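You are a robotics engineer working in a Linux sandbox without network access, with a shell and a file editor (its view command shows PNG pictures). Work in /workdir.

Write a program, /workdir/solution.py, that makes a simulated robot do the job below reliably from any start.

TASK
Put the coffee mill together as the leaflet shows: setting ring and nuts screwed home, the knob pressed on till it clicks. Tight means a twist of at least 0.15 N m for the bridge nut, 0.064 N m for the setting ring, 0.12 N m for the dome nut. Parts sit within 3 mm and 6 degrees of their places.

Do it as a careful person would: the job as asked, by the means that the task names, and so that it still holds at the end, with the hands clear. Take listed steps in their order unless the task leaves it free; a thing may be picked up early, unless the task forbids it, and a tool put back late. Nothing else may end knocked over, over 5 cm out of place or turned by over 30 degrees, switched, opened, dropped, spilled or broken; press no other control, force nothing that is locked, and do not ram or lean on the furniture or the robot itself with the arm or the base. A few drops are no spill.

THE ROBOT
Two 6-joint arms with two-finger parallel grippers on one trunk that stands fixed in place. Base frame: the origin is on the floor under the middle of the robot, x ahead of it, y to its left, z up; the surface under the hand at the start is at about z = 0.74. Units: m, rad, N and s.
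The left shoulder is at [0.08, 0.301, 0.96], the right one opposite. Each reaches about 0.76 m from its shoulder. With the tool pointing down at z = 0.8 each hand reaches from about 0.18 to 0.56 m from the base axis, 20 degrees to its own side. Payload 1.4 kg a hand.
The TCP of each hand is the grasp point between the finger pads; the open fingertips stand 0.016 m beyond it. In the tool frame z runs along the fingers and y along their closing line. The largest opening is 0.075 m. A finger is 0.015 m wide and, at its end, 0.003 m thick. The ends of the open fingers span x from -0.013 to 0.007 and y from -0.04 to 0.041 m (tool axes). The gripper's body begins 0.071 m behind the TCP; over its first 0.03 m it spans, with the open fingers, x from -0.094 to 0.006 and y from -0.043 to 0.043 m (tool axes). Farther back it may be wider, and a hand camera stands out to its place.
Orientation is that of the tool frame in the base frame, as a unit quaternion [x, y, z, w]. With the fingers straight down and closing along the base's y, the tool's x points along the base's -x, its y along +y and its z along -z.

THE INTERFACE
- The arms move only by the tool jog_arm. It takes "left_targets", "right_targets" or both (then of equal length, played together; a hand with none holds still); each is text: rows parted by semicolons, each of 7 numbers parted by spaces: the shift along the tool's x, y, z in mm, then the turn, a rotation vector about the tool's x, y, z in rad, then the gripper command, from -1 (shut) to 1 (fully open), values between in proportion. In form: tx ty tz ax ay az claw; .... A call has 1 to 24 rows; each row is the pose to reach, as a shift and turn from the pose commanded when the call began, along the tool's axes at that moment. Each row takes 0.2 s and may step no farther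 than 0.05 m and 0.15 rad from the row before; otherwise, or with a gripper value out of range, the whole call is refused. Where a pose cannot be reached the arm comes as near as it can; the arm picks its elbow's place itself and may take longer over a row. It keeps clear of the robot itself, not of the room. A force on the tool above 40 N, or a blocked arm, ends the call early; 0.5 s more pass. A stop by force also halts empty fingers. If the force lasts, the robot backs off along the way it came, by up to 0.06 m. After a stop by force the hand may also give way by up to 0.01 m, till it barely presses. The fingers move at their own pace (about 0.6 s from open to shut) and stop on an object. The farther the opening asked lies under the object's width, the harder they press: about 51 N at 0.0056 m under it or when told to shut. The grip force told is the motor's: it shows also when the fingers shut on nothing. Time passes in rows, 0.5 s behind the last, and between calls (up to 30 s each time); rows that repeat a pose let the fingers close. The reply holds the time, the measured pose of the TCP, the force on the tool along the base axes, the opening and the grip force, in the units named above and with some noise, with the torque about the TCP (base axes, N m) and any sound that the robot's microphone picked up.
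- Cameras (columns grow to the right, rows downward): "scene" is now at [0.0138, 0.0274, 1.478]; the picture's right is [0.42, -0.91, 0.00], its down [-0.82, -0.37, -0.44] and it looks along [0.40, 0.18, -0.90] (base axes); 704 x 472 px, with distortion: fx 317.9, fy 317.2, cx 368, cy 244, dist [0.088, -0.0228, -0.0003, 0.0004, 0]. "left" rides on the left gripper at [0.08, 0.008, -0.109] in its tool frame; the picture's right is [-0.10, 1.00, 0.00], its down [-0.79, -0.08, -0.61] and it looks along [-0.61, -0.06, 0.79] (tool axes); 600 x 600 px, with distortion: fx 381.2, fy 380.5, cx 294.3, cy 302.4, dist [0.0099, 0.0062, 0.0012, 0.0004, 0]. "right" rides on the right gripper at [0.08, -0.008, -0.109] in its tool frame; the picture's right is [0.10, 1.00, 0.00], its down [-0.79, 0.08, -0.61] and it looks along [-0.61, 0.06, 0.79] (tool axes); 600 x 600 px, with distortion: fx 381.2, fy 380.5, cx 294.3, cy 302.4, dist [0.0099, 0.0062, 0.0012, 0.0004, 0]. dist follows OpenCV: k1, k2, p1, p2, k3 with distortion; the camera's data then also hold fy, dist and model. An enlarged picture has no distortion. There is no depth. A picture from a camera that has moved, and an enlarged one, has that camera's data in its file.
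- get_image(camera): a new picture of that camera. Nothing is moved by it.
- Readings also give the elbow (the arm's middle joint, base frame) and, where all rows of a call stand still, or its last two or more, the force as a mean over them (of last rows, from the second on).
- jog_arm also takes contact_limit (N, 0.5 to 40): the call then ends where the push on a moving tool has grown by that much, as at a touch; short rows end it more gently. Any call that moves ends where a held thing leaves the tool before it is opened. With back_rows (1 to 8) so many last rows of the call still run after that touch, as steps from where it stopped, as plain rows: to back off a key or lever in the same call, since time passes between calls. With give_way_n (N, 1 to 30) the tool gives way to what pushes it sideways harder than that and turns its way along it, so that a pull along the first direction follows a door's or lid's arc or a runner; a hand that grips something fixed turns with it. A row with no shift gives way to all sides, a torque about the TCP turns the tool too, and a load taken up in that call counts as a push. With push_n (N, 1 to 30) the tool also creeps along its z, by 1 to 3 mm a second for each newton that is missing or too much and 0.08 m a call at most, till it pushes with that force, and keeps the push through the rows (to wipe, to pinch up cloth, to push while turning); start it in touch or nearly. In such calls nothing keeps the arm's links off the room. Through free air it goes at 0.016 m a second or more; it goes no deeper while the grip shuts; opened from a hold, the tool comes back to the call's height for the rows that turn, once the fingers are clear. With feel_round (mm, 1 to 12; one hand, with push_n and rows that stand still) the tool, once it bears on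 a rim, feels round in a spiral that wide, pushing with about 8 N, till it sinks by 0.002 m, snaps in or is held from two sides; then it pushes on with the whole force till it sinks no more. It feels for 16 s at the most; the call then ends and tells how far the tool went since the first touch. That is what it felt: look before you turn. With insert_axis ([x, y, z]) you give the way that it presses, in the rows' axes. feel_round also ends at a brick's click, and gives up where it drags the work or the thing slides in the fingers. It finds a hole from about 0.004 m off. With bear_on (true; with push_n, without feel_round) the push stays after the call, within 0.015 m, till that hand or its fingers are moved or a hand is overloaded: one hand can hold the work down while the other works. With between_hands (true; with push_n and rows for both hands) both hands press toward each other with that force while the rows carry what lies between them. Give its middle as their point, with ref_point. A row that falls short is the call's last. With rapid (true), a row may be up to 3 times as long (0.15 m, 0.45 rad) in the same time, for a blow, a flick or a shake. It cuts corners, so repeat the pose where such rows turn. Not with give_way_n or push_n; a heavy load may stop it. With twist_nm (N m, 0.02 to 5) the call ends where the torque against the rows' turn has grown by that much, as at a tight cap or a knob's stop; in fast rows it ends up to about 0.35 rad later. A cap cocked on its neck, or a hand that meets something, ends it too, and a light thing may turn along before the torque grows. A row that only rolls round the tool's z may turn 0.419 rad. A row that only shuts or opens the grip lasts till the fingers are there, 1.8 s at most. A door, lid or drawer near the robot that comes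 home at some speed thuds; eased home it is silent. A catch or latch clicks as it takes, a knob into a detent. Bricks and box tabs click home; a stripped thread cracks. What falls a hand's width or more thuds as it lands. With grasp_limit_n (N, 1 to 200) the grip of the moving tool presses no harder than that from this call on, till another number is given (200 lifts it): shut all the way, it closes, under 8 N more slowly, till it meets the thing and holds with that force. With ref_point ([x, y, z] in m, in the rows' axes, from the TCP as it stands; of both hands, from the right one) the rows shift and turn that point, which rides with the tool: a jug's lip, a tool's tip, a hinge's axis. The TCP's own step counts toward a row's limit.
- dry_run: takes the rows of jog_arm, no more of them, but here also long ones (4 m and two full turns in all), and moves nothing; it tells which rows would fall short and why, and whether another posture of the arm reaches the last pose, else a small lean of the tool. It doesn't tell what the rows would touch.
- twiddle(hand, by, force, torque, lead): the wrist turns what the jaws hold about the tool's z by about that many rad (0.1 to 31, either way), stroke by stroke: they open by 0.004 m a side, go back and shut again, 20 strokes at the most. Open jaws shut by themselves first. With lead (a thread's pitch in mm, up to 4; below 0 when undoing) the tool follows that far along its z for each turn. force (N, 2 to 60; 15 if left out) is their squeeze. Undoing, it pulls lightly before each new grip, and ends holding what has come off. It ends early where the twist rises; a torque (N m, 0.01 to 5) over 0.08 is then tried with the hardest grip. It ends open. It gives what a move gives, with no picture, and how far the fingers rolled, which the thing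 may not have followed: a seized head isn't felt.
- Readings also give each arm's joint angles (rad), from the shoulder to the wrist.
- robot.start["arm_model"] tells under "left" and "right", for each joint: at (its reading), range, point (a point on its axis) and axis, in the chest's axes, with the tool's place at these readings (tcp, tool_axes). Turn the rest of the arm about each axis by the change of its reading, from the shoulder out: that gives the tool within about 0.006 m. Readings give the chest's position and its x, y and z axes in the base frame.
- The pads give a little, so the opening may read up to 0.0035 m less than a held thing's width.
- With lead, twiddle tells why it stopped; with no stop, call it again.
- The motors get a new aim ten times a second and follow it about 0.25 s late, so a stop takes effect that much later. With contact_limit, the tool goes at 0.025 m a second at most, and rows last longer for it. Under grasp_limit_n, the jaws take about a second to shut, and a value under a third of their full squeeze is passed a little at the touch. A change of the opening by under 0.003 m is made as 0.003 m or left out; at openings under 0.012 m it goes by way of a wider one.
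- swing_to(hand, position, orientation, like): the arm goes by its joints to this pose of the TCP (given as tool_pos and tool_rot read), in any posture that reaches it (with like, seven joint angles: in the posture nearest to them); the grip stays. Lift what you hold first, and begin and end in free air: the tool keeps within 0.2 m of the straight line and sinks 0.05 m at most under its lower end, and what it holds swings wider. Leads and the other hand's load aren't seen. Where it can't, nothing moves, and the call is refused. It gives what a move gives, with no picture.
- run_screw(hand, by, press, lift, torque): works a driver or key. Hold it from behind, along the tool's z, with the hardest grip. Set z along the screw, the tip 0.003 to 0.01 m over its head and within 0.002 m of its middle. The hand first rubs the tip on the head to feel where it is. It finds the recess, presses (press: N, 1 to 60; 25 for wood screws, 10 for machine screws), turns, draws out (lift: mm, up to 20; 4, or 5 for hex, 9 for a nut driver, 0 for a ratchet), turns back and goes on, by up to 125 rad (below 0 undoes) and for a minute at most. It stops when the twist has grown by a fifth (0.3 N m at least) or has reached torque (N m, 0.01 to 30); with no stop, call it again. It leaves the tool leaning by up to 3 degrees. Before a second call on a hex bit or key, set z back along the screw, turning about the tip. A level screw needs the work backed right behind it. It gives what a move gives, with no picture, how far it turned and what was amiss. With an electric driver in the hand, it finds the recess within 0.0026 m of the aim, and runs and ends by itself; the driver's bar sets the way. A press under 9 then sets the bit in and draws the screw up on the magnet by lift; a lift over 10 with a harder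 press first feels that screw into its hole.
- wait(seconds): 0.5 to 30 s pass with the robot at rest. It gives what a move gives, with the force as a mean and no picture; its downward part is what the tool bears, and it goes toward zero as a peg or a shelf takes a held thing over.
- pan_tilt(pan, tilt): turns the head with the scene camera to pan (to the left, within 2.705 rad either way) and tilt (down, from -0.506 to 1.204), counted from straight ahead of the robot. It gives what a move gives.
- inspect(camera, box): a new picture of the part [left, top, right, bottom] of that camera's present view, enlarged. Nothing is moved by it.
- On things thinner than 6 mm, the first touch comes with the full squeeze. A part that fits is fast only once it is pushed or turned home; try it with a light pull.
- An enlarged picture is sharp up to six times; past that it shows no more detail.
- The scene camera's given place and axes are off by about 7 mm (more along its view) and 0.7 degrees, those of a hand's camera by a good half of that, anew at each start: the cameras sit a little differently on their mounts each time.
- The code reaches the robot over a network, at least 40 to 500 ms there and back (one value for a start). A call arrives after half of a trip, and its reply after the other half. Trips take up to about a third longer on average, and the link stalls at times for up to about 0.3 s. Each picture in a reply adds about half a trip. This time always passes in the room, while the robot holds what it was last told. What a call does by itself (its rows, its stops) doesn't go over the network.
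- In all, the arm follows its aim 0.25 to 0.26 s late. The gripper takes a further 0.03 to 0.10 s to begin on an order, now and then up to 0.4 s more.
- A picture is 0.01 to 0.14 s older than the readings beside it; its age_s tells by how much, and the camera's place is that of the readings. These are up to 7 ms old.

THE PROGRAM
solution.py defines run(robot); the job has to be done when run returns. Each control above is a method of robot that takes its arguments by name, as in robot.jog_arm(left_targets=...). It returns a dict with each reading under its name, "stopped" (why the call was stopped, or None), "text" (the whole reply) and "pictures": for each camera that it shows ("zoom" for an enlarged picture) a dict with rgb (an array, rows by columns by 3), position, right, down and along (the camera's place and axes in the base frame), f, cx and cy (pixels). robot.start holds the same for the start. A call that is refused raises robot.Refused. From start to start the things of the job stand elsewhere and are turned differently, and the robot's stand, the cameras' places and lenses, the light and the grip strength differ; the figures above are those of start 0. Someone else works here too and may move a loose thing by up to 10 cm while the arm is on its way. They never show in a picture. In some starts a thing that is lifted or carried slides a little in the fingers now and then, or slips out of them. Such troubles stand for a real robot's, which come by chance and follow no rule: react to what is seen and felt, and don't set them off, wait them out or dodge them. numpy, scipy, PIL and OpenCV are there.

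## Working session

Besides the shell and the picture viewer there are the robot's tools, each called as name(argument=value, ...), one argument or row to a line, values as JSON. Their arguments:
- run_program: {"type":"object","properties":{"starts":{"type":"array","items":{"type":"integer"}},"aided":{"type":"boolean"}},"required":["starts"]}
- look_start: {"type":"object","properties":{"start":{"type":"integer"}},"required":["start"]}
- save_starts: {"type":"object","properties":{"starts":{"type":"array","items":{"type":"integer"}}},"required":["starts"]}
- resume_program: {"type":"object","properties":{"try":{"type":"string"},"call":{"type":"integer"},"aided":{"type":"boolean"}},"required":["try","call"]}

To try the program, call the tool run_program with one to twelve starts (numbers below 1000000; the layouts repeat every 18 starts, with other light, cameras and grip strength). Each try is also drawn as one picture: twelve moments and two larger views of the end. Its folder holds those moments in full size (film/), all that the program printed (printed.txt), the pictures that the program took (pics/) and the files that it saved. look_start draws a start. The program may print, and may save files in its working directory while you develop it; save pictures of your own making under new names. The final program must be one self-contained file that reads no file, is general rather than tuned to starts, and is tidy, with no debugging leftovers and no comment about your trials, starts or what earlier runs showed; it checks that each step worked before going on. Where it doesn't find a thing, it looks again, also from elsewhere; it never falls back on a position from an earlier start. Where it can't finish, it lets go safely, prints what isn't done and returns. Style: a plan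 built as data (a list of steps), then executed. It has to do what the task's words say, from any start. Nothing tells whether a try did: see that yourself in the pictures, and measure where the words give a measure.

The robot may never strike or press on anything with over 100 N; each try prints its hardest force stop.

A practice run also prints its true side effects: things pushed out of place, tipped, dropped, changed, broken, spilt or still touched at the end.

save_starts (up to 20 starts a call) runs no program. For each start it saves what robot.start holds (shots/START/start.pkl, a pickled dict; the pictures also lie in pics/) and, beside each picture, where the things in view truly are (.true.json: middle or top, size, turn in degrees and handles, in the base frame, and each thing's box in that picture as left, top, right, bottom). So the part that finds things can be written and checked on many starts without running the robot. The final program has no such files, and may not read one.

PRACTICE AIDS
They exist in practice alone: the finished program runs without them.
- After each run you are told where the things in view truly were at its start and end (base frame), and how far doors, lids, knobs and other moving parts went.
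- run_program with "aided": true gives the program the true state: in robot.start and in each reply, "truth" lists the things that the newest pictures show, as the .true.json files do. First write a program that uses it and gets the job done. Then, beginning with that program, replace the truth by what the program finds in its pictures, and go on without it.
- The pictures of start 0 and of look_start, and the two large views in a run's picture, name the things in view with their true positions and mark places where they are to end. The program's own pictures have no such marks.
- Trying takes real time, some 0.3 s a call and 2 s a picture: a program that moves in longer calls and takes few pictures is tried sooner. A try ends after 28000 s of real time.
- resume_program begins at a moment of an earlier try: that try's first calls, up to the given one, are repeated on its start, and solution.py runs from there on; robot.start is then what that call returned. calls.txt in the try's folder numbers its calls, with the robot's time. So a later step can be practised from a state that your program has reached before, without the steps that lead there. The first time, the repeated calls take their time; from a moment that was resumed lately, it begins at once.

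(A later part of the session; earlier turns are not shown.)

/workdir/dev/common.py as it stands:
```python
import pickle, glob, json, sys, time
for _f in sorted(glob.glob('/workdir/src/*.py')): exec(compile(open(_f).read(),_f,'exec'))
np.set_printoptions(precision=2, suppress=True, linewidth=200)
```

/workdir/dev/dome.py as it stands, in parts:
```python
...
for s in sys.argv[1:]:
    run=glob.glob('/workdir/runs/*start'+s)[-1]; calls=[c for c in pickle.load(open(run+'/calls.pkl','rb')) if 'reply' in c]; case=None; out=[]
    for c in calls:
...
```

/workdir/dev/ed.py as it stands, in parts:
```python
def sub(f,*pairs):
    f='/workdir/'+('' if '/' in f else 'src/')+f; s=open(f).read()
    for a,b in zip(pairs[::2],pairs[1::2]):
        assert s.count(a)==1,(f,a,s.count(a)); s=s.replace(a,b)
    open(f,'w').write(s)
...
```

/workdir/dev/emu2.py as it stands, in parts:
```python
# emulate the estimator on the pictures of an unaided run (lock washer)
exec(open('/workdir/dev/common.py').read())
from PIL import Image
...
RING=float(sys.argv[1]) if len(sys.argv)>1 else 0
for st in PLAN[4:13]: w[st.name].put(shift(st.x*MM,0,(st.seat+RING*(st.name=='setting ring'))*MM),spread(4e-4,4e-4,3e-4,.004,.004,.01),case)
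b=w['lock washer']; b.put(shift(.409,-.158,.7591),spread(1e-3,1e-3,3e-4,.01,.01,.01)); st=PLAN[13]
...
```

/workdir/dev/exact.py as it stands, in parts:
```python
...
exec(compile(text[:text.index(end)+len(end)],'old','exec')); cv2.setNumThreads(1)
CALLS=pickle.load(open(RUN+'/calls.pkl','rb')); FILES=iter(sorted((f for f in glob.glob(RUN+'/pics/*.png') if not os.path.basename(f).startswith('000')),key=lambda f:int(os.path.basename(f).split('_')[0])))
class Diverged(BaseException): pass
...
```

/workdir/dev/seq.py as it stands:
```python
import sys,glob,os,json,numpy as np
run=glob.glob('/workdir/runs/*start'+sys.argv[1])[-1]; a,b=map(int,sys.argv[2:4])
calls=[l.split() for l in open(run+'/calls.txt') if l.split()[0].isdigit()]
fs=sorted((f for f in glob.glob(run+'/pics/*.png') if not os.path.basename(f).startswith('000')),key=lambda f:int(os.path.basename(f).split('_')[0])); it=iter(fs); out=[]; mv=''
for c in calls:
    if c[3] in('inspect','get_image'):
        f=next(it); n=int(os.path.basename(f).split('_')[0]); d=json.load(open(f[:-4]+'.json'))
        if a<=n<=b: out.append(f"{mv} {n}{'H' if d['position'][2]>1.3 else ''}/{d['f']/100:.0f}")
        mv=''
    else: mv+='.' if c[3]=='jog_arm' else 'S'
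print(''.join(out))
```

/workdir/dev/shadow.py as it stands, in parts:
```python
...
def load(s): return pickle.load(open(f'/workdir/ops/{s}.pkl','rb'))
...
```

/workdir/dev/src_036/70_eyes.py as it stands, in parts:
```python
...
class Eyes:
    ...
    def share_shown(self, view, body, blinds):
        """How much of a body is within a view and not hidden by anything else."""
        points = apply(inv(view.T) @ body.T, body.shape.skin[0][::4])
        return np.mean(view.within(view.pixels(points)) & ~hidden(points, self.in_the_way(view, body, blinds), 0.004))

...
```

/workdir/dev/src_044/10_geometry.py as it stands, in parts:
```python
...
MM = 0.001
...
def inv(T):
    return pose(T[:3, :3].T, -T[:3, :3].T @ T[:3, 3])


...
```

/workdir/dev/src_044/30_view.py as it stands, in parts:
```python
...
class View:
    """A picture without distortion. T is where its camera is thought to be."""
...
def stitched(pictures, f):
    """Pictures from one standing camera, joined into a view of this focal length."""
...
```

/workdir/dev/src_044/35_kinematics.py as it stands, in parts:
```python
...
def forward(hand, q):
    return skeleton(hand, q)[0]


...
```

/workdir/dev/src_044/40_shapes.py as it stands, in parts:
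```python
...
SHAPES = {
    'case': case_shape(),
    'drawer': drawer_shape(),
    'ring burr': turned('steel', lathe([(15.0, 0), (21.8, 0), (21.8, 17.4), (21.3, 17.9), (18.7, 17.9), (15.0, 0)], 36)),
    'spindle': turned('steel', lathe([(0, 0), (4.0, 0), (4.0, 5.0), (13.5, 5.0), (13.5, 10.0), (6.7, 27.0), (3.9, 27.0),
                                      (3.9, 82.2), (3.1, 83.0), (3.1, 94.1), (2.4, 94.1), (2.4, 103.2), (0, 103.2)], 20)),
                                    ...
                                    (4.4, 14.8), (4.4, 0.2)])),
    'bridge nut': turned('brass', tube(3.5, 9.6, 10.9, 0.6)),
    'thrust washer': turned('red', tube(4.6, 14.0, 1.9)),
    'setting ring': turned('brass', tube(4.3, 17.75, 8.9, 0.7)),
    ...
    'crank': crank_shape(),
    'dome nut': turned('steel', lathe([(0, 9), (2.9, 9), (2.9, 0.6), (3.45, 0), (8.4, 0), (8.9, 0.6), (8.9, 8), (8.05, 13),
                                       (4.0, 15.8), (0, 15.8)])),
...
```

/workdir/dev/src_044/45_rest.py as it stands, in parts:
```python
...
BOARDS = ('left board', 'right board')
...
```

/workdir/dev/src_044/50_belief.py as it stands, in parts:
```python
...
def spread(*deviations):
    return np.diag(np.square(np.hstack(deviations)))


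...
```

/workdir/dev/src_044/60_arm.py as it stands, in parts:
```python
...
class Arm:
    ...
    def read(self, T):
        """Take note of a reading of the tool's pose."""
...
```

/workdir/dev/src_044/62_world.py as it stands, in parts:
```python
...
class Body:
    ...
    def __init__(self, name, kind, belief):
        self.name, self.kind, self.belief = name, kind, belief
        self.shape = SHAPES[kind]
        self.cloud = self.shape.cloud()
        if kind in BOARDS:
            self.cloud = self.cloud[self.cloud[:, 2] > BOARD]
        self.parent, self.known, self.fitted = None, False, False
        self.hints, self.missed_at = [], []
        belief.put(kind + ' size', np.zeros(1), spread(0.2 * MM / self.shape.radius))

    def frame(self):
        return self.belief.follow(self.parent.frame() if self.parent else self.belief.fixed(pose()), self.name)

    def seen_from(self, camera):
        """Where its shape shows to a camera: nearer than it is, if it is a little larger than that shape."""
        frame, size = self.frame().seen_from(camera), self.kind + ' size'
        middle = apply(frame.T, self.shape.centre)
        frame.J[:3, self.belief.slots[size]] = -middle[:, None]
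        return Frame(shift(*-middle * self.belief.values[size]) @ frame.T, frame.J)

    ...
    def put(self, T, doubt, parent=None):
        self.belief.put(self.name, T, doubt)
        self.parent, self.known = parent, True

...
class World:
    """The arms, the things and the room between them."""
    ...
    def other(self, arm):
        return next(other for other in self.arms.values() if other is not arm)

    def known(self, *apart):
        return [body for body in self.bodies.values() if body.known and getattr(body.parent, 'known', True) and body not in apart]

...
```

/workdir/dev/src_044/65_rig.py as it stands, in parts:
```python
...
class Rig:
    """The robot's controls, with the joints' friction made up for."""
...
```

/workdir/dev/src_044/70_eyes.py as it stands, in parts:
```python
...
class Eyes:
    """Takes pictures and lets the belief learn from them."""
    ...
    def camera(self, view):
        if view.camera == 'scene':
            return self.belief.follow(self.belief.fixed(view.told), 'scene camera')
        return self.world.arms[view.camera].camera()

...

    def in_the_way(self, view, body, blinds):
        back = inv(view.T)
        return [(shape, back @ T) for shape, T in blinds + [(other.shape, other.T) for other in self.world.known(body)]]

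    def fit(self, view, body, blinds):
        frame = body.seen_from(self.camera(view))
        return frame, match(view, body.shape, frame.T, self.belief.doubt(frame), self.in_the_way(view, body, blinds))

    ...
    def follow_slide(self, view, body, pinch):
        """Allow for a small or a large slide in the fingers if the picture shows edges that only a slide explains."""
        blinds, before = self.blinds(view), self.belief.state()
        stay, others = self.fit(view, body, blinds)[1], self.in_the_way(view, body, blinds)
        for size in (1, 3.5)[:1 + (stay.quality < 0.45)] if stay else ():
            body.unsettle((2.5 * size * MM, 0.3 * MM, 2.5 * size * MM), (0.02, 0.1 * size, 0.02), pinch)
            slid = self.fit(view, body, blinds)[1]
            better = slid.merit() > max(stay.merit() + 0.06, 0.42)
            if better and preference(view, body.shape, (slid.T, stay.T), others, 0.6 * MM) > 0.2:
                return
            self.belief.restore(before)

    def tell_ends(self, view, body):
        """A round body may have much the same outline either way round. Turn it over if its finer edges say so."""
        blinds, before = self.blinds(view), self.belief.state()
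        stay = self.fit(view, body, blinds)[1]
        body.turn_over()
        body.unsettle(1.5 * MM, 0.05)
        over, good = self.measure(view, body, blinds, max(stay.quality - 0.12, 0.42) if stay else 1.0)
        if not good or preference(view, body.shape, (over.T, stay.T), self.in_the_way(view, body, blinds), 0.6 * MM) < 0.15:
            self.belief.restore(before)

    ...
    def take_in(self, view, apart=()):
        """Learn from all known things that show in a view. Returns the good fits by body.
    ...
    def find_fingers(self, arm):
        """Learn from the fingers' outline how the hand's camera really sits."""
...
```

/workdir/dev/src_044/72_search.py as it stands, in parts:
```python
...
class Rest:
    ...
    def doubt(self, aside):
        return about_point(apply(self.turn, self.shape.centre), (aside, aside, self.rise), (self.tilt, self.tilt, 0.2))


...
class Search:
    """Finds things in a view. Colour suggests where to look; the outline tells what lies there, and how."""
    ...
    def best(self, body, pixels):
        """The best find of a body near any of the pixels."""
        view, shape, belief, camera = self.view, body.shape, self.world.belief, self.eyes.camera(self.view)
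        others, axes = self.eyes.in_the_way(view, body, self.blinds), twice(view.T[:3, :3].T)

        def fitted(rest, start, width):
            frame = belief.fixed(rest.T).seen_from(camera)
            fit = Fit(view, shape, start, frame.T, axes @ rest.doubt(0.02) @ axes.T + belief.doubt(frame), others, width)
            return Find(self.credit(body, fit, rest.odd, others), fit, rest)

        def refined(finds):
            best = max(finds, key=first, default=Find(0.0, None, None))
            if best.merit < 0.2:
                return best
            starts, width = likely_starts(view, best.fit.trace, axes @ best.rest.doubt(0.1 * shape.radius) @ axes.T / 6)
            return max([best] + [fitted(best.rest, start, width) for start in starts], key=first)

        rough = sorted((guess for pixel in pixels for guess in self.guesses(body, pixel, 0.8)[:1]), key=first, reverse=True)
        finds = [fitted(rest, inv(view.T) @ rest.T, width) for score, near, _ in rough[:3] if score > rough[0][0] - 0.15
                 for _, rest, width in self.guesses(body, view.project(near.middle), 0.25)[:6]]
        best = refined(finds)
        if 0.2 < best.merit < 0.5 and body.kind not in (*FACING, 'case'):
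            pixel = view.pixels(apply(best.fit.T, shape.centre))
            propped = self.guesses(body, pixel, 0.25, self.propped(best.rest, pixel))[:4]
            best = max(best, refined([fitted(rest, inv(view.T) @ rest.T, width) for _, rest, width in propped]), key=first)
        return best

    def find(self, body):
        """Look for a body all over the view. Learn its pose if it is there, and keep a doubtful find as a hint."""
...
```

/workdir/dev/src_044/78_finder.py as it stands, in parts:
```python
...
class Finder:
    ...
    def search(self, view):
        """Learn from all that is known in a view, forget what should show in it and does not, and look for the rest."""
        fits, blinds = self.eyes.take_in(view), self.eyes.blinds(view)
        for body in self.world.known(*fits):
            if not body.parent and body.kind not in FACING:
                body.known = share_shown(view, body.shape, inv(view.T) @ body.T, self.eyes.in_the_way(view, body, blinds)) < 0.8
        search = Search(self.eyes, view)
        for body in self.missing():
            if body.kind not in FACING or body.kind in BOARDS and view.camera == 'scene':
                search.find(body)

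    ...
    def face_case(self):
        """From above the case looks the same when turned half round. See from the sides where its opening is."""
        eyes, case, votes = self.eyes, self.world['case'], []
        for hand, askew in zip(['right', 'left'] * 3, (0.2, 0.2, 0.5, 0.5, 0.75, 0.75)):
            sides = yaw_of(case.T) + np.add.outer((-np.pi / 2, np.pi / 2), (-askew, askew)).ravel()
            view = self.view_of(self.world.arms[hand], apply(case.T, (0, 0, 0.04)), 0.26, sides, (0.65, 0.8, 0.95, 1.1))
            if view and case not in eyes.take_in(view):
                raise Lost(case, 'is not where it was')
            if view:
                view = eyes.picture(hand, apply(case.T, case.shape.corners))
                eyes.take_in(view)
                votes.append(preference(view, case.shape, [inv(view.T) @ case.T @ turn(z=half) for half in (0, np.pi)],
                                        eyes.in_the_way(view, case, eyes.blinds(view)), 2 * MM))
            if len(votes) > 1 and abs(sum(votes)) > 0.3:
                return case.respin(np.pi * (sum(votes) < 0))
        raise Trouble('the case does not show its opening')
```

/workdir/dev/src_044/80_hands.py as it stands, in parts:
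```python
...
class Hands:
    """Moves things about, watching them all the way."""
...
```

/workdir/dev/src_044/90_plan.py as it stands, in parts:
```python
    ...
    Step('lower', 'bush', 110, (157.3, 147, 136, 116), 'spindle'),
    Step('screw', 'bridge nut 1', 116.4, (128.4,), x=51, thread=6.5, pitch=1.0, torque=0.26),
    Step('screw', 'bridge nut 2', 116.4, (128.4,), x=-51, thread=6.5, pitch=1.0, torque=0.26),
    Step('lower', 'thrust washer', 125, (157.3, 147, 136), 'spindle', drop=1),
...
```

```bash
cd /workdir && cat src/65_rig.py
```

```text
# ---------------------------------------------------------------- driving the robot

class Trouble(Exception):
    """A step has not gone as it should."""


class Rig:
    """The robot's controls, with the joints' friction made up for."""

    def __init__(self, robot, world):
        self.robot, self.world = robot, world
        self.reply = robot.start
        self.heard = ''

    def call(self, control, **arguments):
        try:
            reply = getattr(self.robot, control)(**arguments)
        except self.robot.Refused as refusal:
            raise Trouble(f'{control} was refused: {refusal}') from refusal
        self.reply = reply
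        self.heard += str(reply.get('heard', ''))
        self.take_readings()
        return reply

    def clicked(self):
        return 'snap' in self.heard or 'click' in self.heard

    def fell_short(self):
        return any('out of reach' in key for key in self.reply)

    def take_readings(self):
        for hand, arm in self.world.arms.items():
            told = forward(hand, joint_angles(hand, self.reply[hand + '_joint angles']))
            arm.read(pose(told[:3, :3], self.reply[hand + '_tool_pos']))
            arm.opening = self.reply[hand + '_width']

    def anchor(self, arm):
        """Rows count from the robot's own aim, which it does not tell. Set that aim to where the arm stands."""
        aim = forward(arm.hand, arm.q + arm.sag(arm.q))
        with contextlib.suppress(Trouble):
            self.call('swing_to', hand=arm.hand, position=aim[:3, 3].tolist(), like=self.reply[arm.hand + '_joint angles'],
                      orientation=Rotation.from_matrix(aim[:3, :3]).as_quat().tolist())
            arm.aim = aim
            self.take_readings()

    def command(self, arm, aims, **options):
        """Play these commanded joint angles, a row each. Tells whether all were played."""
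        rows = [arm.aim]
        for q in aims:
            aim = forward(arm.hand, q + arm.sag(q))
            step = gap(rows[-1], aim)
            count = int(max(norm(step[:3]) / 0.048, norm(step[3:]) / 0.146) / (3 if options.get('rapid') else 1)) + 1
            rows += [nudged(aim, step * ((k + 1) / count - 1)) for k in range(count)]
        for k in range(1, len(rows), 24):
            chunk = rows[k:k + 24]
            steps = [inv(arm.aim) @ T for T in chunk]
            text = ';'.join(' '.join(f'{v:.5f}' for v in (*step[:3, 3] / MM, *rotvec(step[:3, :3]), arm.asked / WIDEST * 2 - 1))
                            for step in steps)
            reply = self.call('jog_arm', **{arm.hand + '_targets': text}, **options)
            whole = not reply['stopped'] and not self.fell_short()
            arm.aim = chunk[-1] if whole else forward(arm.hand, arm.q + arm.sag(arm.q))
            self.take_readings()
            if 'blocked' in (reply['stopped'] or ''):
                raise Trouble(f'the {arm.hand} arm is blocked')
            if not whole:
                return False
        return True

    def follow(self, arm, path, pace=1.0, **options):
        """Move the joints through a path of readings, easing in and out."""
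        path = np.vstack([arm.q, path])
        lengths = np.maximum(np.linalg.norm(np.diff(path, axis=0) * LEVERS, axis=1) / 0.035,
                             np.abs(np.diff(path, axis=0)).max(1) / 0.125) / pace
        along = np.r_[0, np.cumsum(lengths + 1e-9)]
        count = int(np.ceil(along[-1] + 1.5 * min(along[-1], 1.5)))
        speeds = np.minimum(np.minimum(np.arange(count), np.arange(count)[::-1]) + 1, 3)
        marks = np.cumsum(speeds) / speeds.sum() * along[-1]
        rows = np.array([np.interp(marks, along, joint) for joint in path.T]).T
        aims, lead, last = [], np.clip(arm.lead, -STICKING / 2, STICKING / 2), arm.q
        for q in rows:
            moves = np.abs(q - last) > 0.0018
            lead = np.where(moves, np.sign(q - last) * STICKING, lead)
            last = np.where(moves, q, last)
            aims.append(last + lead)
        return self.command(arm, aims, **options)

    def nudge(self, arm, change):
        """Turn the joints by a little, first taking up their friction."""
        way = np.sign(change) * (np.abs(change) > 0.001)
        lead = np.where(way, way * np.clip(way * arm.lead, 0.7 * STICKING, STICKING + 0.025) + 0.8 * change,
                        np.clip(arm.lead, -STICKING / 2, STICKING / 2))
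        return self.command(arm, [arm.q + lead])

    def settle(self, arm, goal, point=pose(), tolerances=(0.55 * MM, 0.55 * MM, 1.3 * MM, 0.017, 0.017, 0.025)):
        """Bring a frame that rides with the tool to the goal. The wrist does the finest part of it."""
        weights = 1 / np.array(tolerances)
        for _ in range(7):
            T = arm.T
            miss = gap(T @ point, goal) * weights
            if np.abs(miss).max() < 1:
                return True
            J = jacobian(arm.hand, arm.q)
            J[:3] -= skew((T @ point - T)[:3, 3]) @ J[3:]
            J = J * weights[:, None]
            for reluctance in ((60, 1e4, 1e4, 30, 30, 30), (20, 20, 20, 10, 10, 10)):
                change = np.linalg.solve(J.T @ J + spread(reluctance), J.T @ miss)
                if np.abs(miss - J @ change).max() < 0.75:
                    break
            self.nudge(arm, change)
        return False

    def glide(self, arm, *goals, pace=0.6, **options):
        """Move the tool in straight lines."""
        path, T = [], arm.T
        for goal in goals:
            step = gap(T, goal)
            count = int(max(norm(step[:3]) / 0.012, norm(step[3:]) / 0.1)) + 1
            path += [arm.nearest(nudged(T, step * (k + 1) / count)) for k in range(count)]
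            T = goal
        return self.follow(arm, path, pace, **options)

    def press(self, arm, force, rest=None, rows=3):
        """Lean on what the tool touches with this force (N), from where it stands or from the readings rest."""
        rest = arm.q if rest is None else rest
        torques = jacobian(arm.hand, rest)[:3].T @ force
        aim, last = rest + torques / STIFFNESS + STICKING * np.tanh(torques / STIFFNESS / STICKING), arm.q + arm.lead
        return self.command(arm, np.linspace(last, aim, rows + 1)[1:])

    def relax(self, arm):
        """Stop leaning on anything."""
        self.command(arm, np.linspace(arm.q + arm.lead, arm.q, 3)[1:])

    def grip(self, arm, opening, squeeze=200, relaxed=False):
        """Set the fingers' opening, or shut them with that force."""
        if relaxed:
            self.relax(arm)
        arm.asked = min(opening, WIDEST)
        self.command(arm, [arm.q + arm.lead], grasp_limit_n=squeeze)

    def travel(self, arm, q, opening=None):
        """Go to these readings by a free way: straight if that is clear, else over the top."""
        world, hand = self.world, arm.hand
        self.anchor(arm)
        obstacles = world.obstacles(arm)
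        error = inv(forward(hand, arm.q)) @ arm.T, inv(forward(hand, q)) @ arm.frame(q).T
        wide = max(arm.opening, opening or 0)

        def room(q, share):
            T = forward(hand, q) @ nudged(error[0], gap(*error) * share)
            gaps = *world.clearance(hand, T, wide, obstacles), off_body(hand, q, wide) + 0.01
            return min(*gaps, world.load_clearance(arm.load.shape, T @ arm.load.local, obstacles) if arm.load else 1)

        def shortfall(path):
            steps = [np.linspace(a, b, int(np.abs((b - a) * LEVERS).sum() / 0.015) + 2)[1:] for a, b in zip(path, path[1:])]
            steps = np.vstack(steps)
            ends = np.minimum(*(np.abs((steps - end) * LEVERS).sum(1) * 0.2 + least
                                for end, least in zip((path[0], path[-1]), at_ends)))
            worst = 0.0
            for k in np.argsort(np.abs(np.arange(len(steps)) - len(steps) / 2)):
                worst = max(worst, min(0.025, ends[k]) - room(steps[k], k / len(steps)))
                if worst >= best[0]:
                    break
            return worst

        at_ends = room(arm.q, 0) - 0.002, room(q, 1) - 0.002
        best = (0.02, None)
        for path in self.ways(hand, arm.q, q):
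            best = min(best, (shortfall(path), path), key=first)
            if best[0] <= 0:
                break
        if best[0] > 0.012:
            arm.shunned += [arm.frame(q).T] * 2
            raise Trouble(f'no free way for the {hand} arm')
        arm.asked = arm.asked if opening is None else min(opening, WIDEST)
        if not self.follow(arm, best[1][1:], 0.8 if arm.load else 1.1) or np.abs(arm.lead).max() > 0.07:
            self.relax(arm)
            raise Trouble(f'the {hand} arm was stopped on its way')

    @staticmethod
    def ways(hand, start, end):
        """Paths between two sets of joint angles, from the most direct to the most cautious."""
        def raised(q, height, inward):
            T = forward(hand, q)
            out = unit((T[:3, 3] - foot(hand)) * (1, 1, 0))
            T[:3, 3] += UP * max(height - T[2, 3], 0) - out * inward
            lifted = inverse(hand, T)
            return np.clip(lifted, LIMITS[:, 0] + 0.06, LIMITS[:, 1] - 0.06)

        yield [start, end]
        for inward in (0.0, 0.07, -0.06, 0.15):
            for height in (0.84, 0.89, 0.94, 0.99, 1.04):
                up, over = raised(start, height, inward), raised(end, height, inward)
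                yield [start, up, over, end]
                yield [start, raised(start, height, 0), up, np.r_[over[0], up[1:]], over, raised(end, height, 0), end]

    def park(self, arm):
        """Fold an arm away to its own side, out of the head's view. What it holds stays over the table."""
        q = np.array([-SIDES[arm.hand] * 1.6, 0.35, 1.4, 1.3, 0.0, 0.0])
        if arm.load:
            x, y, _ = self.world[arm.hand + ' board'].T[:3, 3] - foot(arm.hand)
            q = np.array([np.arctan2(y, x), 0.55, 1.25, 1.25, 0.0, arm.q[5]])
        if np.abs(q - arm.q).max() > 0.1:
            self.travel(arm, q)
```

```bash
cd /workdir && python3 dev/seq.py 1022 900 1250; grep -v "s inspect$\|s jog_arm$\|s swing_to$\|s get_image$\|s pan_tilt$" runs/044_start1022/calls.txt | head
```

```text
......... 900/11S... 905/4. 907/8... 911/8... 915/8. 917/8......... 927/8..... 934/8.. 937/8.. 940/8.. 943/11S... 948/4. 950/4.. 953/4.S.. 958/4.. 961/8...... 968/8........ 978/8............ 991/8.......... 1002/8........... 1014/8...... 1021/8.................... 1043/8.......... 1054/8..... 1060/8.............................. 1092/4 1093/11..S..S.. 1103/4... 1107/4.... 1112/4...S.. 1119/4.. 1122/8.......... 1133/8........................ 1159/4 1160/11.S..S.. 1169/4 1170/11. 1172/11. 1174/11.. 1177/11... 1181/11S.. 1185/4. 1187/8... 1191/8. 1193/8.. 1197/8.. 1200/8.. 1203/8.. 1206/8.. 1209/11S. 1212/4. 1214/8......S. 1223/4 1224/11. 1226/11. 1228/11. 1230/11......... 1240/11S.. 1244/4. 1246/8
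```

```bash
cd /workdir && python3 - <<'EOF'
exec(open('/workdir/dev/ed.py').read())
import inspect
print(open('/workdir/dev/ed.py').read())
EOF
```

```text
def sub(f,*pairs):
    f='/workdir/'+('' if '/' in f else 'src/')+f; s=open(f).read()
    for a,b in zip(pairs[::2],pairs[1::2]):
        assert s.count(a)==1,(f,a,s.count(a)); s=s.replace(a,b)
    open(f,'w').write(s)
def cut(f,a,b,new=''):
    f='/workdir/'+('' if '/' in f else 'src/')+f; s=open(f).read(); i=s.index(a); j=s.index(b,i) if b else len(s)
    open(f,'w').write(s[:i]+new+s[j:])
```

```bash
cd /workdir && python3 - <<'EOF'
exec(open('/workdir/dev/ed.py').read())
sub('70_eyes.py',
'''    def in_the_way(self, view, body, blinds):
        back = inv(view.T)
        return [(shape, back @ T) for shape, T in blinds + [(other.shape, other.T) for other in self.world.known(body)]]
''',
'''    def in_the_way(self, camera, body, blinds):
        """What may hide a body from a camera at this pose, in that camera's frame."""
        back = inv(camera)
        return [(shape, back @ T) for shape, T in blinds + [(other.shape, other.T) for other in self.world.known(body)]]

    def around(self, view, body, blinds):
        """The same for a body that shows nearer or farther than it is, so that it never sinks into what it lies on."""
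        return self.in_the_way(body.T @ inv(body.seen_from(self.camera(view)).T), body, blinds)
''',
'self.belief.doubt(frame), self.in_the_way(view, body, blinds))','self.belief.doubt(frame), self.around(view, body, blinds))',
'self.fit(view, body, blinds)[1], self.in_the_way(view, body, blinds)','self.fit(view, body, blinds)[1], self.around(view, body, blinds)',
'(over.T, stay.T), self.in_the_way(view, body, blinds)','(over.T, stay.T), self.around(view, body, blinds)')
sub('72_search.py','self.eyes.in_the_way(view, body, self.blinds)','self.eyes.in_the_way(view.T, body, self.blinds)')
sub('78_finder.py','''                body.known = share_shown(view, body.shape, inv(view.T) @ body.T, self.eyes.in_the_way(view, body, blinds)) < 0.8
''','''                others = self.eyes.in_the_way(view.T, body, blinds)
                body.known = share_shown(view, body.shape, inv(view.T) @ body.T, others) < 0.8
''','eyes.in_the_way(view, case,','eyes.in_the_way(view.T, case,')
sub('62_world.py',"        belief.put(kind + ' size', np.zeros(1), spread(0.2 * MM / self.shape.radius))",
"        bevel = min(0.2 * MM, 0.02 * self.shape.high[2])\n        belief.put(kind + ' size', np.zeros(1), spread(bevel / self.shape.radius))")
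EOF
python3 dev/emu2.py; grep -n "in_the_way" dev/*.py | grep -v solution_ | head; python3 dev/emu.py | tail -12
```

```text
1056 {'lock w': 0.79} washer [ 197.35 -116.91    0.05] ring [0. 0. 0.] size [-0.01] [0.]
1057 {'lock w': 0.73} washer [ 197.36 -116.91    0.18] ring [0. 0. 0.] size [-0.02] [0.]
1059 {'lock w': 0.7} washer [ 197.37 -116.91    0.28] ring [0. 0. 0.] size [-0.03] [0.]
1062 {'lock w': 0.7} washer [ 197.34 -116.91    0.32] ring [0. 0. 0.] size [-0.01] [0.]
1066 {'lock w': 0.73} washer [ 197.32 -116.91    0.39] ring [0. 0. 0.] size [-0.] [0.]
(0.3440785839287831, 0, 16)
1070 {'lock w': 0.69} washer [196.69 -92.18   5.21] ring [0. 0. 0.] size [-0.02] [0.]
1074 {'bridge': 0.64, 'settin': 0.56, 'lock w': 0.66, 'spindl': 0.59} washer [ 1.   36.66  7.98] ring [ 0.18 -0.01  0.03] size [-0.09] [0.41]
1076 {'bridge': 0.72, 'settin': 0.51, 'spindl': 0.7, 'lock w': 0.66} washer [ 0.74 24.47  7.18] ring [0.14 0.01 0.11] size [-0.11] [0.26]
1080 {'bridge': 0.71, 'settin': 0.52, 'spindl': 0.65, 'lock w': 0.68} washer [ 1.03 23.85  7.25] ring [0.18 0.02 0.13] size [-0.12] [0.14]
1083 {'bridge': 0.72, 'settin': 0.5, 'spindl': 0.6, 'lock w': 0.67} washer [ 0.71 23.62  7.01] ring [0.2  0.01 0.16] size [-0.12] [-0.01]
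1087 {'bridge': 0.69, 'spindl': 0.44, 'lock w': 0.68} washer [ 0.69 24.5   6.9 ] ring [ 0.18 -0.01  0.17] size [-0.12] [-0.01]
1095 {'bridge': 0.75, 'settin': 0.48, 'spindl': 0.69, 'lock w': 0.64} washer [ 0.76 14.44  6.84] ring [0.16 0.   0.21] size [-0.14] [0.]
1098 {'bridge': 0.75, 'settin': 0.52, 'spindl': 0.58, 'lock w': 0.63} washer [ 0.4  14.15  6.47] ring [0.15 0.01 0.21] size [-0.14] [0.04]
1101 {'bridge': 0.73, 'settin': 0.48, 'spindl': 0.52, 'lock w': 0.59} washer [0.79 3.62 6.73] ring [ 0.15 -0.01  0.22] size [-0.12] [-0.1]
1104 {'bridge': 0.79, 'settin': 0.51, 'spindl': 0.56, 'lock w': 0.74} washer [0.26 0.26 0.48] ring [ 0.08 -0.    0.2 ] size [-0.06] [-0.11]
   fit (0.72, 215, 0.15935539787980396)
1109 {'bridge': 0.81, 'spindl': 0.69, 'settin': 0.64, 'lock w': 0.7} washer [0.07 0.59 1.03] ring [0.09 0.28 0.22] size [-0.06] [-0.33]
   fit (0.71, 196, 0.07286562356395831)
1113 {'bridge': 0.8, 'spindl': 0.57, 'settin': 0.6, 'lock w': 0.78} washer [0.26 0.72 0.96] ring [0.14 0.26 0.18] size [-0.03] [-0.38]
   fit (0.79, 200, 0.03128111894704047)
1117 {'bridge': 0.69, 'settin': 0.54, 'spindl': 0.57, 'lock w': 0.78} washer [ 0.27 -0.14  3.35] ring [0.03 0.26 0.09] size [-0.02] [-0.36]
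   fit (0.76, 196, 0.05011484822798105)
--- same looks, by believed size
0 [0.73, 0.67, 0.79, 0.77, 0.81]
-1 [0.72, 0.71, 0.78, 0.71, 0.8]
-1.5 [0.72, 0.71, 0.78, 0.7, 0.79]
-2 [0.71, 0.72, 0.78, 0.75, 0.79]
-2.5 [0.71, 0.7, 0.76, 0.79, 0.77]
-3 [0.71, 0.66, 0.75, 0.8, 0.77]
dev/false.py:20:            if b.known and c[2]<.78 and share_shown(v,b.shape,inv(v.T)@b.T,eyes.in_the_way(v,b,eyes.blinds(v)))>.9 and norm(c-v.T[:3,3])<.35: cases.append((1,b))
dev/slide.py:19:        c=c[0]; b=w[name]; others=eyes.in_the_way(v,b,eyes.blinds(v)); tool=inv(v.T)@s['arms'][s['camera']][0]; A=twice(tool[:3,:3])
1207 {'crank': 0.6, 'settin': 0.54, 'spindl': 0.89, 'dome n': 0.7} far/side/up [ 2.3  -0.03  1.2 ] tilt [1. 0.] in hand [ 1.84 -0.03  9.57]
1209 {'crank': 0.63, 'settin': 0.54, 'dome n': 0.7, 'spindl': 0.85} far/side/up [2.4  0.06 1.38] tilt [2. 1.] in hand [ 1.84 -0.03  9.54]
1215 {'crank': 0.67, 'settin': 0.55, 'dome n': 0.69, 'spindl': 0.87} far/side/up [2.22 0.97 1.44] tilt [1. 0.] in hand [ 1.86 -0.03  9.5 ]
1219 {'crank': 0.66, 'settin': 0.56, 'dome n': 0.65, 'spindl': 0.89} far/side/up [2.69 1.06 1.44] tilt [1. 0.] in hand [ 1.87 -0.04  9.47]
1223 {'crank': 0.63, 'settin': 0.57, 'dome n': 0.67, 'spindl': 0.87} far/side/up [3.65 1.39 1.45] tilt [1. 1.] in hand [ 1.89 -0.04  9.44]
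1227 {'crank': 0.65, 'settin': 0.57, 'dome n': 0.67, 'spindl': 0.86} far/side/up [2.   1.04 1.43] tilt [2. 0.] in hand [1.92 0.04 9.36]
1231 {'crank': 0.66, 'settin': 0.59, 'dome n': 0.62, 'spindl': 0.91} far/side/up [3.22 1.28 1.48] tilt [1. 1.] in hand [ 1.94 -0.03  9.32]
1235 {'crank': 0.62, 'settin': 0.57, 'dome n': 0.64, 'spindl': 0.86} far/side/up [4.48 1.59 1.14] tilt [2. 0.] in hand [1.99 0.07 9.17]
1242 {'crank': 0.65, 'settin': 0.57, 'dome n': 0.63, 'spindl': 0.89} far/side/up [3.35 0.5  1.48] tilt [2. 0.] in hand [2.06 0.07 9.1 ]
1246 {'crank': 0.66, 'settin': 0.58, 'dome n': 0.6, 'spindl': 0.76} far/side/up [5.37 0.45 1.56] tilt [1. 0.] in hand [2.08 0.06 9.06]
1249 {'crank': 0.57, 'settin': 0.59, 'dome n': 0.59, 'spindl': 0.69} far/side/up [6.6  1.1  1.97] tilt [1. 1.] in hand [2.16 0.03 9.01]
1253 {'crank': 0.62, 'settin': 0.57, 'dome n': 0.57, 'spindl': 0.81} far/side/up [11.11  1.94 -4.22] tilt [0. 1.] in hand [2.23 0.03 8.95]
```

save_starts(
  starts=[1013,1014,1021,1023],
)

```text
shots/1013: start.pkl, pics/000_scene.true.json, pics/000_right.true.json, pics/000_left.true.json
shots/1014: start.pkl, pics/000_scene.true.json, pics/000_right.true.json, pics/000_left.true.json
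shots/1021: start.pkl, pics/000_scene.true.json, pics/000_right.true.json, pics/000_left.true.json
shots/1023: start.pkl, pics/000_scene.true.json, pics/000_right.true.json, pics/000_left.true.json
```

```bash
cd /workdir && nproc && sed -n 1,200p src/60_arm.py && sed -n 60,132p src/78_finder.py; python3 dev/seq.py 1015 0 120
```

```text
2
# ---------------------------------------------------------------- an arm as it really stands

# How far a joint's command must run ahead of it before it moves (rad), how hard it then pulls (N m / rad),
# and how far it moves the tool (m / rad).
STICKING = np.array([3.8, 13.0, 7.5, 4.5, 6.3, 6.8]) * 1e-3
STIFFNESS = np.array([80.0, 80.0, 80.0, 10.0, 10.0, 10.0])
LEVERS = np.array([0.4, 0.4, 0.35, 0.25, 0.17, 0.08])
# How far the readings may be off at the arm's foot, in its joints (see Arm.frame), and from move to move.
FOOT_DOUBT = spread([3 * MM] * 3, [0.01] * 3)
JOINT_DOUBT = spread([0.018] * 3, [0.035] * 3, 0.003, 0.003, 0.01, 0.01, [0.005] * 3, [0.0015] * 6)
DRIFT = spread([0.7 * MM] * 3, [0.003] * 3)


class Arm:
    """The readings of one arm, and its true pose as learnt from pictures.

    The joints are off by a constant, by their give under weight and by their play; what is left over drifts."""

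    def __init__(self, hand, start, belief):
        self.hand, self.belief = hand, belief
        self.q = joint_angles(hand, start['arm_model'][hand]['at'])
        self.aim = forward(hand, self.q)
        self.lead = np.zeros(6)
        self.opening = self.asked = WIDEST
        self.load = self.grip = None
        self.shunned = []
        self.mount = inv(self.aim) @ camera_pose(start['pictures'][hand])
        belief.put(hand + ' foot', shift(*foot(hand)), FOOT_DOUBT)
        belief.put(hand + ' joints', np.r_[np.zeros(6), 1, 0.5, 4, 4, np.full(3, 3), np.full(6, -1.2)] * 1e-3, JOINT_DOUBT)
        belief.put(hand + ' tool', pose(), spread([1.5 * MM] * 3, [0.008] * 3))
        belief.put(hand + ' drift', np.zeros(6), DRIFT)
        belief.put(hand + ' camera', self.mount, spread([3.5 * MM] * 3, [0.006] * 3))

    def read(self, T):
        """Take note of a reading of the tool's pose."""
        q = inverse(self.hand, T)
        moved = norm((q - self.q) * LEVERS)
        if moved > 0.4 * MM:
            keep = np.exp(-moved / 0.12 - 0.1)
            self.belief.blur(self.hand + ' drift', DRIFT * (1 - keep ** 2), keep)
        self.q, self.lead = q, inverse(self.hand, self.aim) - q - self.sag(q)

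    def unlearn(self):
        """What was learnt of the arm in other postures may not hold in this one."""
        self.belief.blur(self.hand + ' foot', FOOT_DOUBT / 3)
        self.belief.blur(self.hand + ' joints', JOINT_DOUBT / 3)

    def sag(self, q):
        """How much farther the joints must be told to go to bear the load."""
        if not self.load:
            return np.zeros(6)
        mass, middle = MASSES.get(self.load.kind, (0.02, (0, 0, 0)))
        lever = forward(self.hand, q)[:3, :3] @ apply(self.load.local, np.array(middle) * MM)
        return jacobian(self.hand, q).T @ np.r_[UP, np.cross(lever, UP)] * mass * 9.81 / STIFFNESS

    def frame(self, q=None):
        """Where the tool truly is at these readings."""
        hand, belief = self.hand, self.belief
        q = self.q if q is None else q
        weight = weight_torques(hand, q)
        errors = np.c_[np.eye(6), np.diag(weight)[:, 1:5], np.diag(np.tanh(weight / 0.15))[:, 3:],
                       np.diag(np.clip(self.lead / STICKING * 1.3, -1, 1))]
        q = q + errors @ belief.values[hand + ' joints']
        base = belief.follow(belief.fixed(pose()), hand + ' foot')
        frame = base @ (shift(*-foot(hand)) @ forward(hand, q))
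        frame.J[:, belief.slots[hand + ' joints']] += jacobian(hand, q) @ errors
        frame = belief.follow(frame, hand + ' tool')
        frame.J[:, belief.slots[hand + ' drift']] += np.eye(6)
        return Frame(nudged(frame.T, belief.values[hand + ' drift']), frame.J)

    @property
    def T(self):
        return self.frame().T

    def camera(self):
        return self.belief.follow(self.frame(), self.hand + ' camera')

    def solve(self, T):
        """The readings at which the tool truly is at T."""
        q = inverse(self.hand, T)
        for _ in range(3):
            q = inverse(self.hand, nudged(forward(self.hand, q), gap(self.frame(q).T, T)))
        return q

    def nearest(self, T):
        """Readings within the joints' ranges at which the tool is at T's place, leaning if it must."""
        q = self.solve(T)
        if leeway(q) < 0.01:
            q = self.solve(pose(self.frame(np.clip(q, *(LIMITS + (0.02, -0.02)).T)).T[:3, :3], T[:3, 3]))
        return np.clip(q, *LIMITS.T)

    def solids(self, q=None, opening=None):
        """The hand and the links as they stand, or as they would at other readings."""
        q = self.q if q is None else q
        T = self.frame(q).T
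        links = [(shape, pose(swing(UP, unit(b - a)), a)) for (_, shape), (a, b) in zip(LINKS, link_ends(self.hand, q))]
        return [(fingers_shape(opening or self.opening), T), (PALM, T), (SHELL, T), *links]

    def skin(self, q=None, opening=None):
        return np.vstack([apply(T, np.vstack([shape.skin[0], shape.corners])) for shape, T in self.solids(q, opening)])
        if (at := holds.best()) is None:
            return None
        self.rig.park(world.other(arm))
        self.rig.travel(arm, arm.solve(holds.tools[at]), WIDEST)
        return self.eyes.picture(arm.hand)

    def search_deck(self, body):
        """Look for a part on top of the case, as it may have slipped out over it."""
        case, arm = self.world['case'], self.world.arms['left']
        if case.known and (view := self.view_of(arm, apply(case.T, DECK * UP), 0.22, slants=(0.1, 0.4))):
            if case in self.eyes.take_in(view):
                DeckSearch(self.eyes, view).find(body)

    def seek(self, body):
        """Find a body: from the head, then with a hand where there is a hint of it or the head cannot see, then all over."""
        world, eyes = self.world, self.eyes
        body.hints = [(0.4, body.T[:3, 3])] if body.name in world.belief.values else []
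        if not body.known:
            self.survey()
        if not body.known and world['drawer'].fitted and not world['funnel'].fitted:
            self.search_deck(body)
        if body.known:
            return
        head, spots = inv(eyes.whole['scene'].told), table_grid(0.015)
        solids = [(PLATE, head)] + [(other.shape, head @ other.T) for other in world.known() if other.kind not in FACING]
        likely = (0.05 + hidden(apply(head, spots), solids) * (world.elbow_room(spots) > 0.012)) * (world.inland(spots) > -0.05)
        near, unseen = cKDTree(spots).query_ball_point(spots, 0.12), np.ones(len(spots))
        for _ in range(12):
            wanted = unseen * (likely + sum(200 * (merit - 0.25) ** 2 * (np.hypot(*(spots - at).T[:2]) < 0.025)
                                            for merit, at in body.hints))
            k = np.argmax([wanted[each].sum() for each in near])
            spot = np.average(spots[near[k]], 0, wanted[near[k]] ** 2)
            unseen *= np.interp(np.linalg.norm(spots - spot, axis=1), (0.05, 0.12, 0.16), (0.01, 0.15, 1))
            arm = min(world.arms.values(), key=lambda arm: norm(foot(arm.hand) - spot) + bool(arm.load))
            if not world.other(arm).load and (view := self.view_of(arm, spot + UP * 0.015, 0.25)):
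                self.search(view)
            if body.known:
                return
        raise Trouble(f'the {body.name} is nowhere to be seen')

    def confirm(self, arm, body):
        """Look closely at a body with a hand that is over it. Tells whether it lies about as was thought."""
        eyes, before = self.eyes, body.T
        wide = eyes.picture(arm.hand)
        seen = body in eyes.take_in(wide)
        view = eyes.picture(arm.hand, apply(body.T, body.shape.corners), 200)
        fit = eyes.take_in(view).get(body)
        if body.shape.turned and not body.parent and (seen or fit):
            search = Search(eyes, view, by_colour=False)
            find = search.best(body, [view.project(apply(body.T, body.shape.centre))])
            if find.merit > (max(fit.quality + 0.04, 0.5) if fit else 0.42):
                search.adopt(body, find)
            if body.kind in UPENDED:
                eyes.tell_ends(view, body)
        elif not (seen or fit):
            body.known = False
            Search(eyes, wide).find(body)
        if not body.known:
            body.missed_at.append(apply(before, body.shape.centre))
            raise Lost(body, 'is not where it was')
        body.missed_at.clear()
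        moved = gap(*(T @ shift(*body.shape.centre) for T in (stood(body.T, before, body.shape.turned), body.T)))
        return norm(moved[:3]) < 0.007 and abs(moved[2]) < 0.004 and norm(moved[3:]) < 0.1

    def close_up(self, body):
        """Learn better how a body lies, with the nearer hand."""
        middle = apply(body.T, body.shape.centre)
        arm = min(self.world.arms.values(), key=lambda arm: norm(foot(arm.hand) - middle))
        if self.view_of(arm, middle, 0.2):
            self.confirm(arm, body)

    def face_case(self):
        """From above the case looks the same when turned half round. See from the sides where its opening is."""
 1/8 2/8S.S.S 10H/3 11H/16 12H/16 13H/16 14H/16 15H/16 16H/16 17H/16 18H/16 19H/16 20H/16 21H/16 22H/16 23H/16 24H/16 25H/16 26H/16 27H/16 28H/16 29H/16 30H/16S.. 36/4 37/8S..S.. 46/4 47/7S..S.. 56/4 57/7S..S.. 67/4 68/6. 70/6. 72/6. 75/5... 79/5S.. 84/4.... 90/4 91/6S.. 96/4 97/7. 99/6. 101/6. 104/5... 108/5S.. 113/4.... 119/4 120/6
```

```bash
cd /workdir && cat > dev/emu3.py <<'EOF'
# how the size unknowns drift while parts lie on the boards: emu3.py START LAST [old]
exec(open('/workdir/dev/common.py').read())
from PIL import Image
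import os
S,last=sys.argv[1],int(sys.argv[2]); run=sorted(glob.glob('/workdir/runs/*start'+S))[-1]
class R: start=pickle.load(open(f'/workdir/shots/{S}/start.pkl','rb'))
w=World(R.start); rig=Rig(R,w); eyes=Eyes(rig); hands=Hands(rig,eyes)
if 'old' in sys.argv:
    for k in('lock washer','thrust washer'): w.belief.put(k+' size',np.zeros(1),spread(.2*MM/SHAPES[k].radius))
PARK={'right':np.array([-1.6,.35,1.4,1.3,0,0]),'left':np.array([1.6,.35,1.4,1.3,0,0])}
files={int(os.path.basename(f).split('_')[0]):f for f in glob.glob(run+'/pics/*.png')}
def raw(n):
    f=files[n]; d=json.load(open(f[:-4]+'.json')); d['rgb']=np.array(Image.open(f).convert('RGB')); return d
def park(o): o.q=PARK[o.hand]; o.aim=forward(o.hand,o.q); o.read(o.aim)
def pic(n,cam):
    v=View(raw(n)); v.camera=cam
    if cam!='scene':
        arm=w.arms[cam]; T=v.told@inv(arm.mount); arm.aim=T; arm.read(T); arm.lead*=0; park(w.other(arm))
    v.T=eyes.camera(v).T; return v
for z,a in zip((1,2),w.arms.values()):
    eyes.picture=lambda *k,**kw: pic(z,a.hand); eyes.find_fingers(a)
for a in w.arms.values(): park(a)
ns=sorted(files); h=[n for n in ns if n and files[n].endswith('scene.png')][0]
Search(eyes,pic(h,'scene')).find(w['leaflet'])
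tiles=[]; n=h+1
while n in files: tiles.append(raw(n)); n+=1
v=stitched(tiles,1600.); v.camera='scene'; v.T=eyes.camera(v).T; hands.finder.search(v)
KEEP=('lock washer','dome nut','knob','setting ring','thrust washer','bridge nut 1','bridge nut 2','bush','crank',*BOARDS)
for b in w.bodies.values():
    if b.name not in KEEP: b.known=False
print([k for k in KEEP if not w[k].known])
KINDS=('lock washer','thrust washer','dome nut','bridge nut','bush','knob','setting ring')
cam='left'; k=0
for m in ns:
    if m<=n or m>last: continue
    tag=files[m].split('_')[-1][:-4]
    if tag in('left','right'): cam=tag
    d=json.load(open(files[m][:-4]+'.json'))
    if d['position'][2]>1.3 or d['f']>450: continue
    w.arms[cam].opening=.04
    fits=eyes.take_in(pic(m,cam)); k+=1
    if k%8==0 or m>last-12: print(m,' '.join(f"{q[:6]} {w.belief.values[q+' size'][0]*100:+.1f}/{np.sqrt(w.belief.P[w.belief.slots[q+' size'],w.belief.slots[q+' size']][0,0])*100:.1f}" for q in KINDS),flush=True)
EOF
(python3 dev/emu3.py 1015 1056 old > /tmp/a.txt 2>&1 &
python3 dev/emu3.py 1023 897 old > /tmp/b.txt 2>&1; wait); cat /tmp/a.txt /tmp/b.txt
```

```text
[]
113 lock w -1.5/0.9 thrust -0.4/1.2 dome n +1.8/1.3 bridge +0.5/0.8 bush -0.4/1.5 knob +0.3/0.7 settin +0.0/1.0
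242 lock w -1.5/0.9 thrust -0.4/1.2 dome n +2.3/1.1 bridge +0.6/0.6 bush -0.5/1.5 knob -0.0/0.6 settin +0.0/1.0
512 lock w -1.4/0.8 thrust -0.3/1.1 dome n +3.2/0.8 bridge +0.7/0.5 bush +0.5/0.9 knob -0.2/0.5 settin -0.7/0.7
717 lock w -1.5/0.7 thrust +0.1/1.0 dome n +3.2/0.8 bridge +0.9/0.4 bush +0.5/0.9 knob -0.2/0.4 settin -0.7/0.6
935 lock w -1.8/0.6 thrust +0.3/0.7 dome n +3.0/0.8 bridge +0.9/0.4 bush +0.5/0.9 knob -0.2/0.4 settin -0.4/0.5
1045 lock w -1.8/0.6 thrust +0.3/0.7 dome n +3.0/0.8 bridge +0.9/0.4 bush +0.5/0.9 knob -0.3/0.4 settin -0.4/0.5
1056 lock w -1.9/0.5 thrust +0.3/0.7 dome n +3.0/0.8 bridge +0.9/0.4 bush +0.5/0.9 knob +0.0/0.4 settin -0.4/0.5
[]
135 lock w -0.5/0.8 thrust -0.3/1.0 dome n -1.1/1.0 bridge -1.4/1.1 bush +0.4/1.5 knob -0.3/0.9 settin -0.1/0.9
284 lock w -0.2/0.7 thrust -0.3/1.0 dome n -1.0/0.9 bridge +0.3/0.6 bush +0.5/1.5 knob -0.3/0.9 settin -0.1/0.9
416 lock w -0.1/0.7 thrust -0.5/0.9 dome n -1.0/0.9 bridge +0.8/0.5 bush -0.3/1.1 knob -0.3/0.9 settin -0.3/0.7
680 lock w -0.5/0.5 thrust -0.7/0.7 dome n -1.5/0.7 bridge +0.6/0.5 bush -0.3/1.1 knob -0.0/0.8 settin -0.5/0.6
798 lock w -0.4/0.5 thrust -0.8/0.7 dome n -1.5/0.7 bridge +0.6/0.5 bush -0.3/1.1 knob -1.2/0.6 settin -0.7/0.6
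897 lock w -0.8/0.5 thrust -0.8/0.7 dome n -1.1/0.7 bridge +0.6/0.5 bush -0.3/1.1 knob -1.2/0.6 settin -0.7/0.6
```

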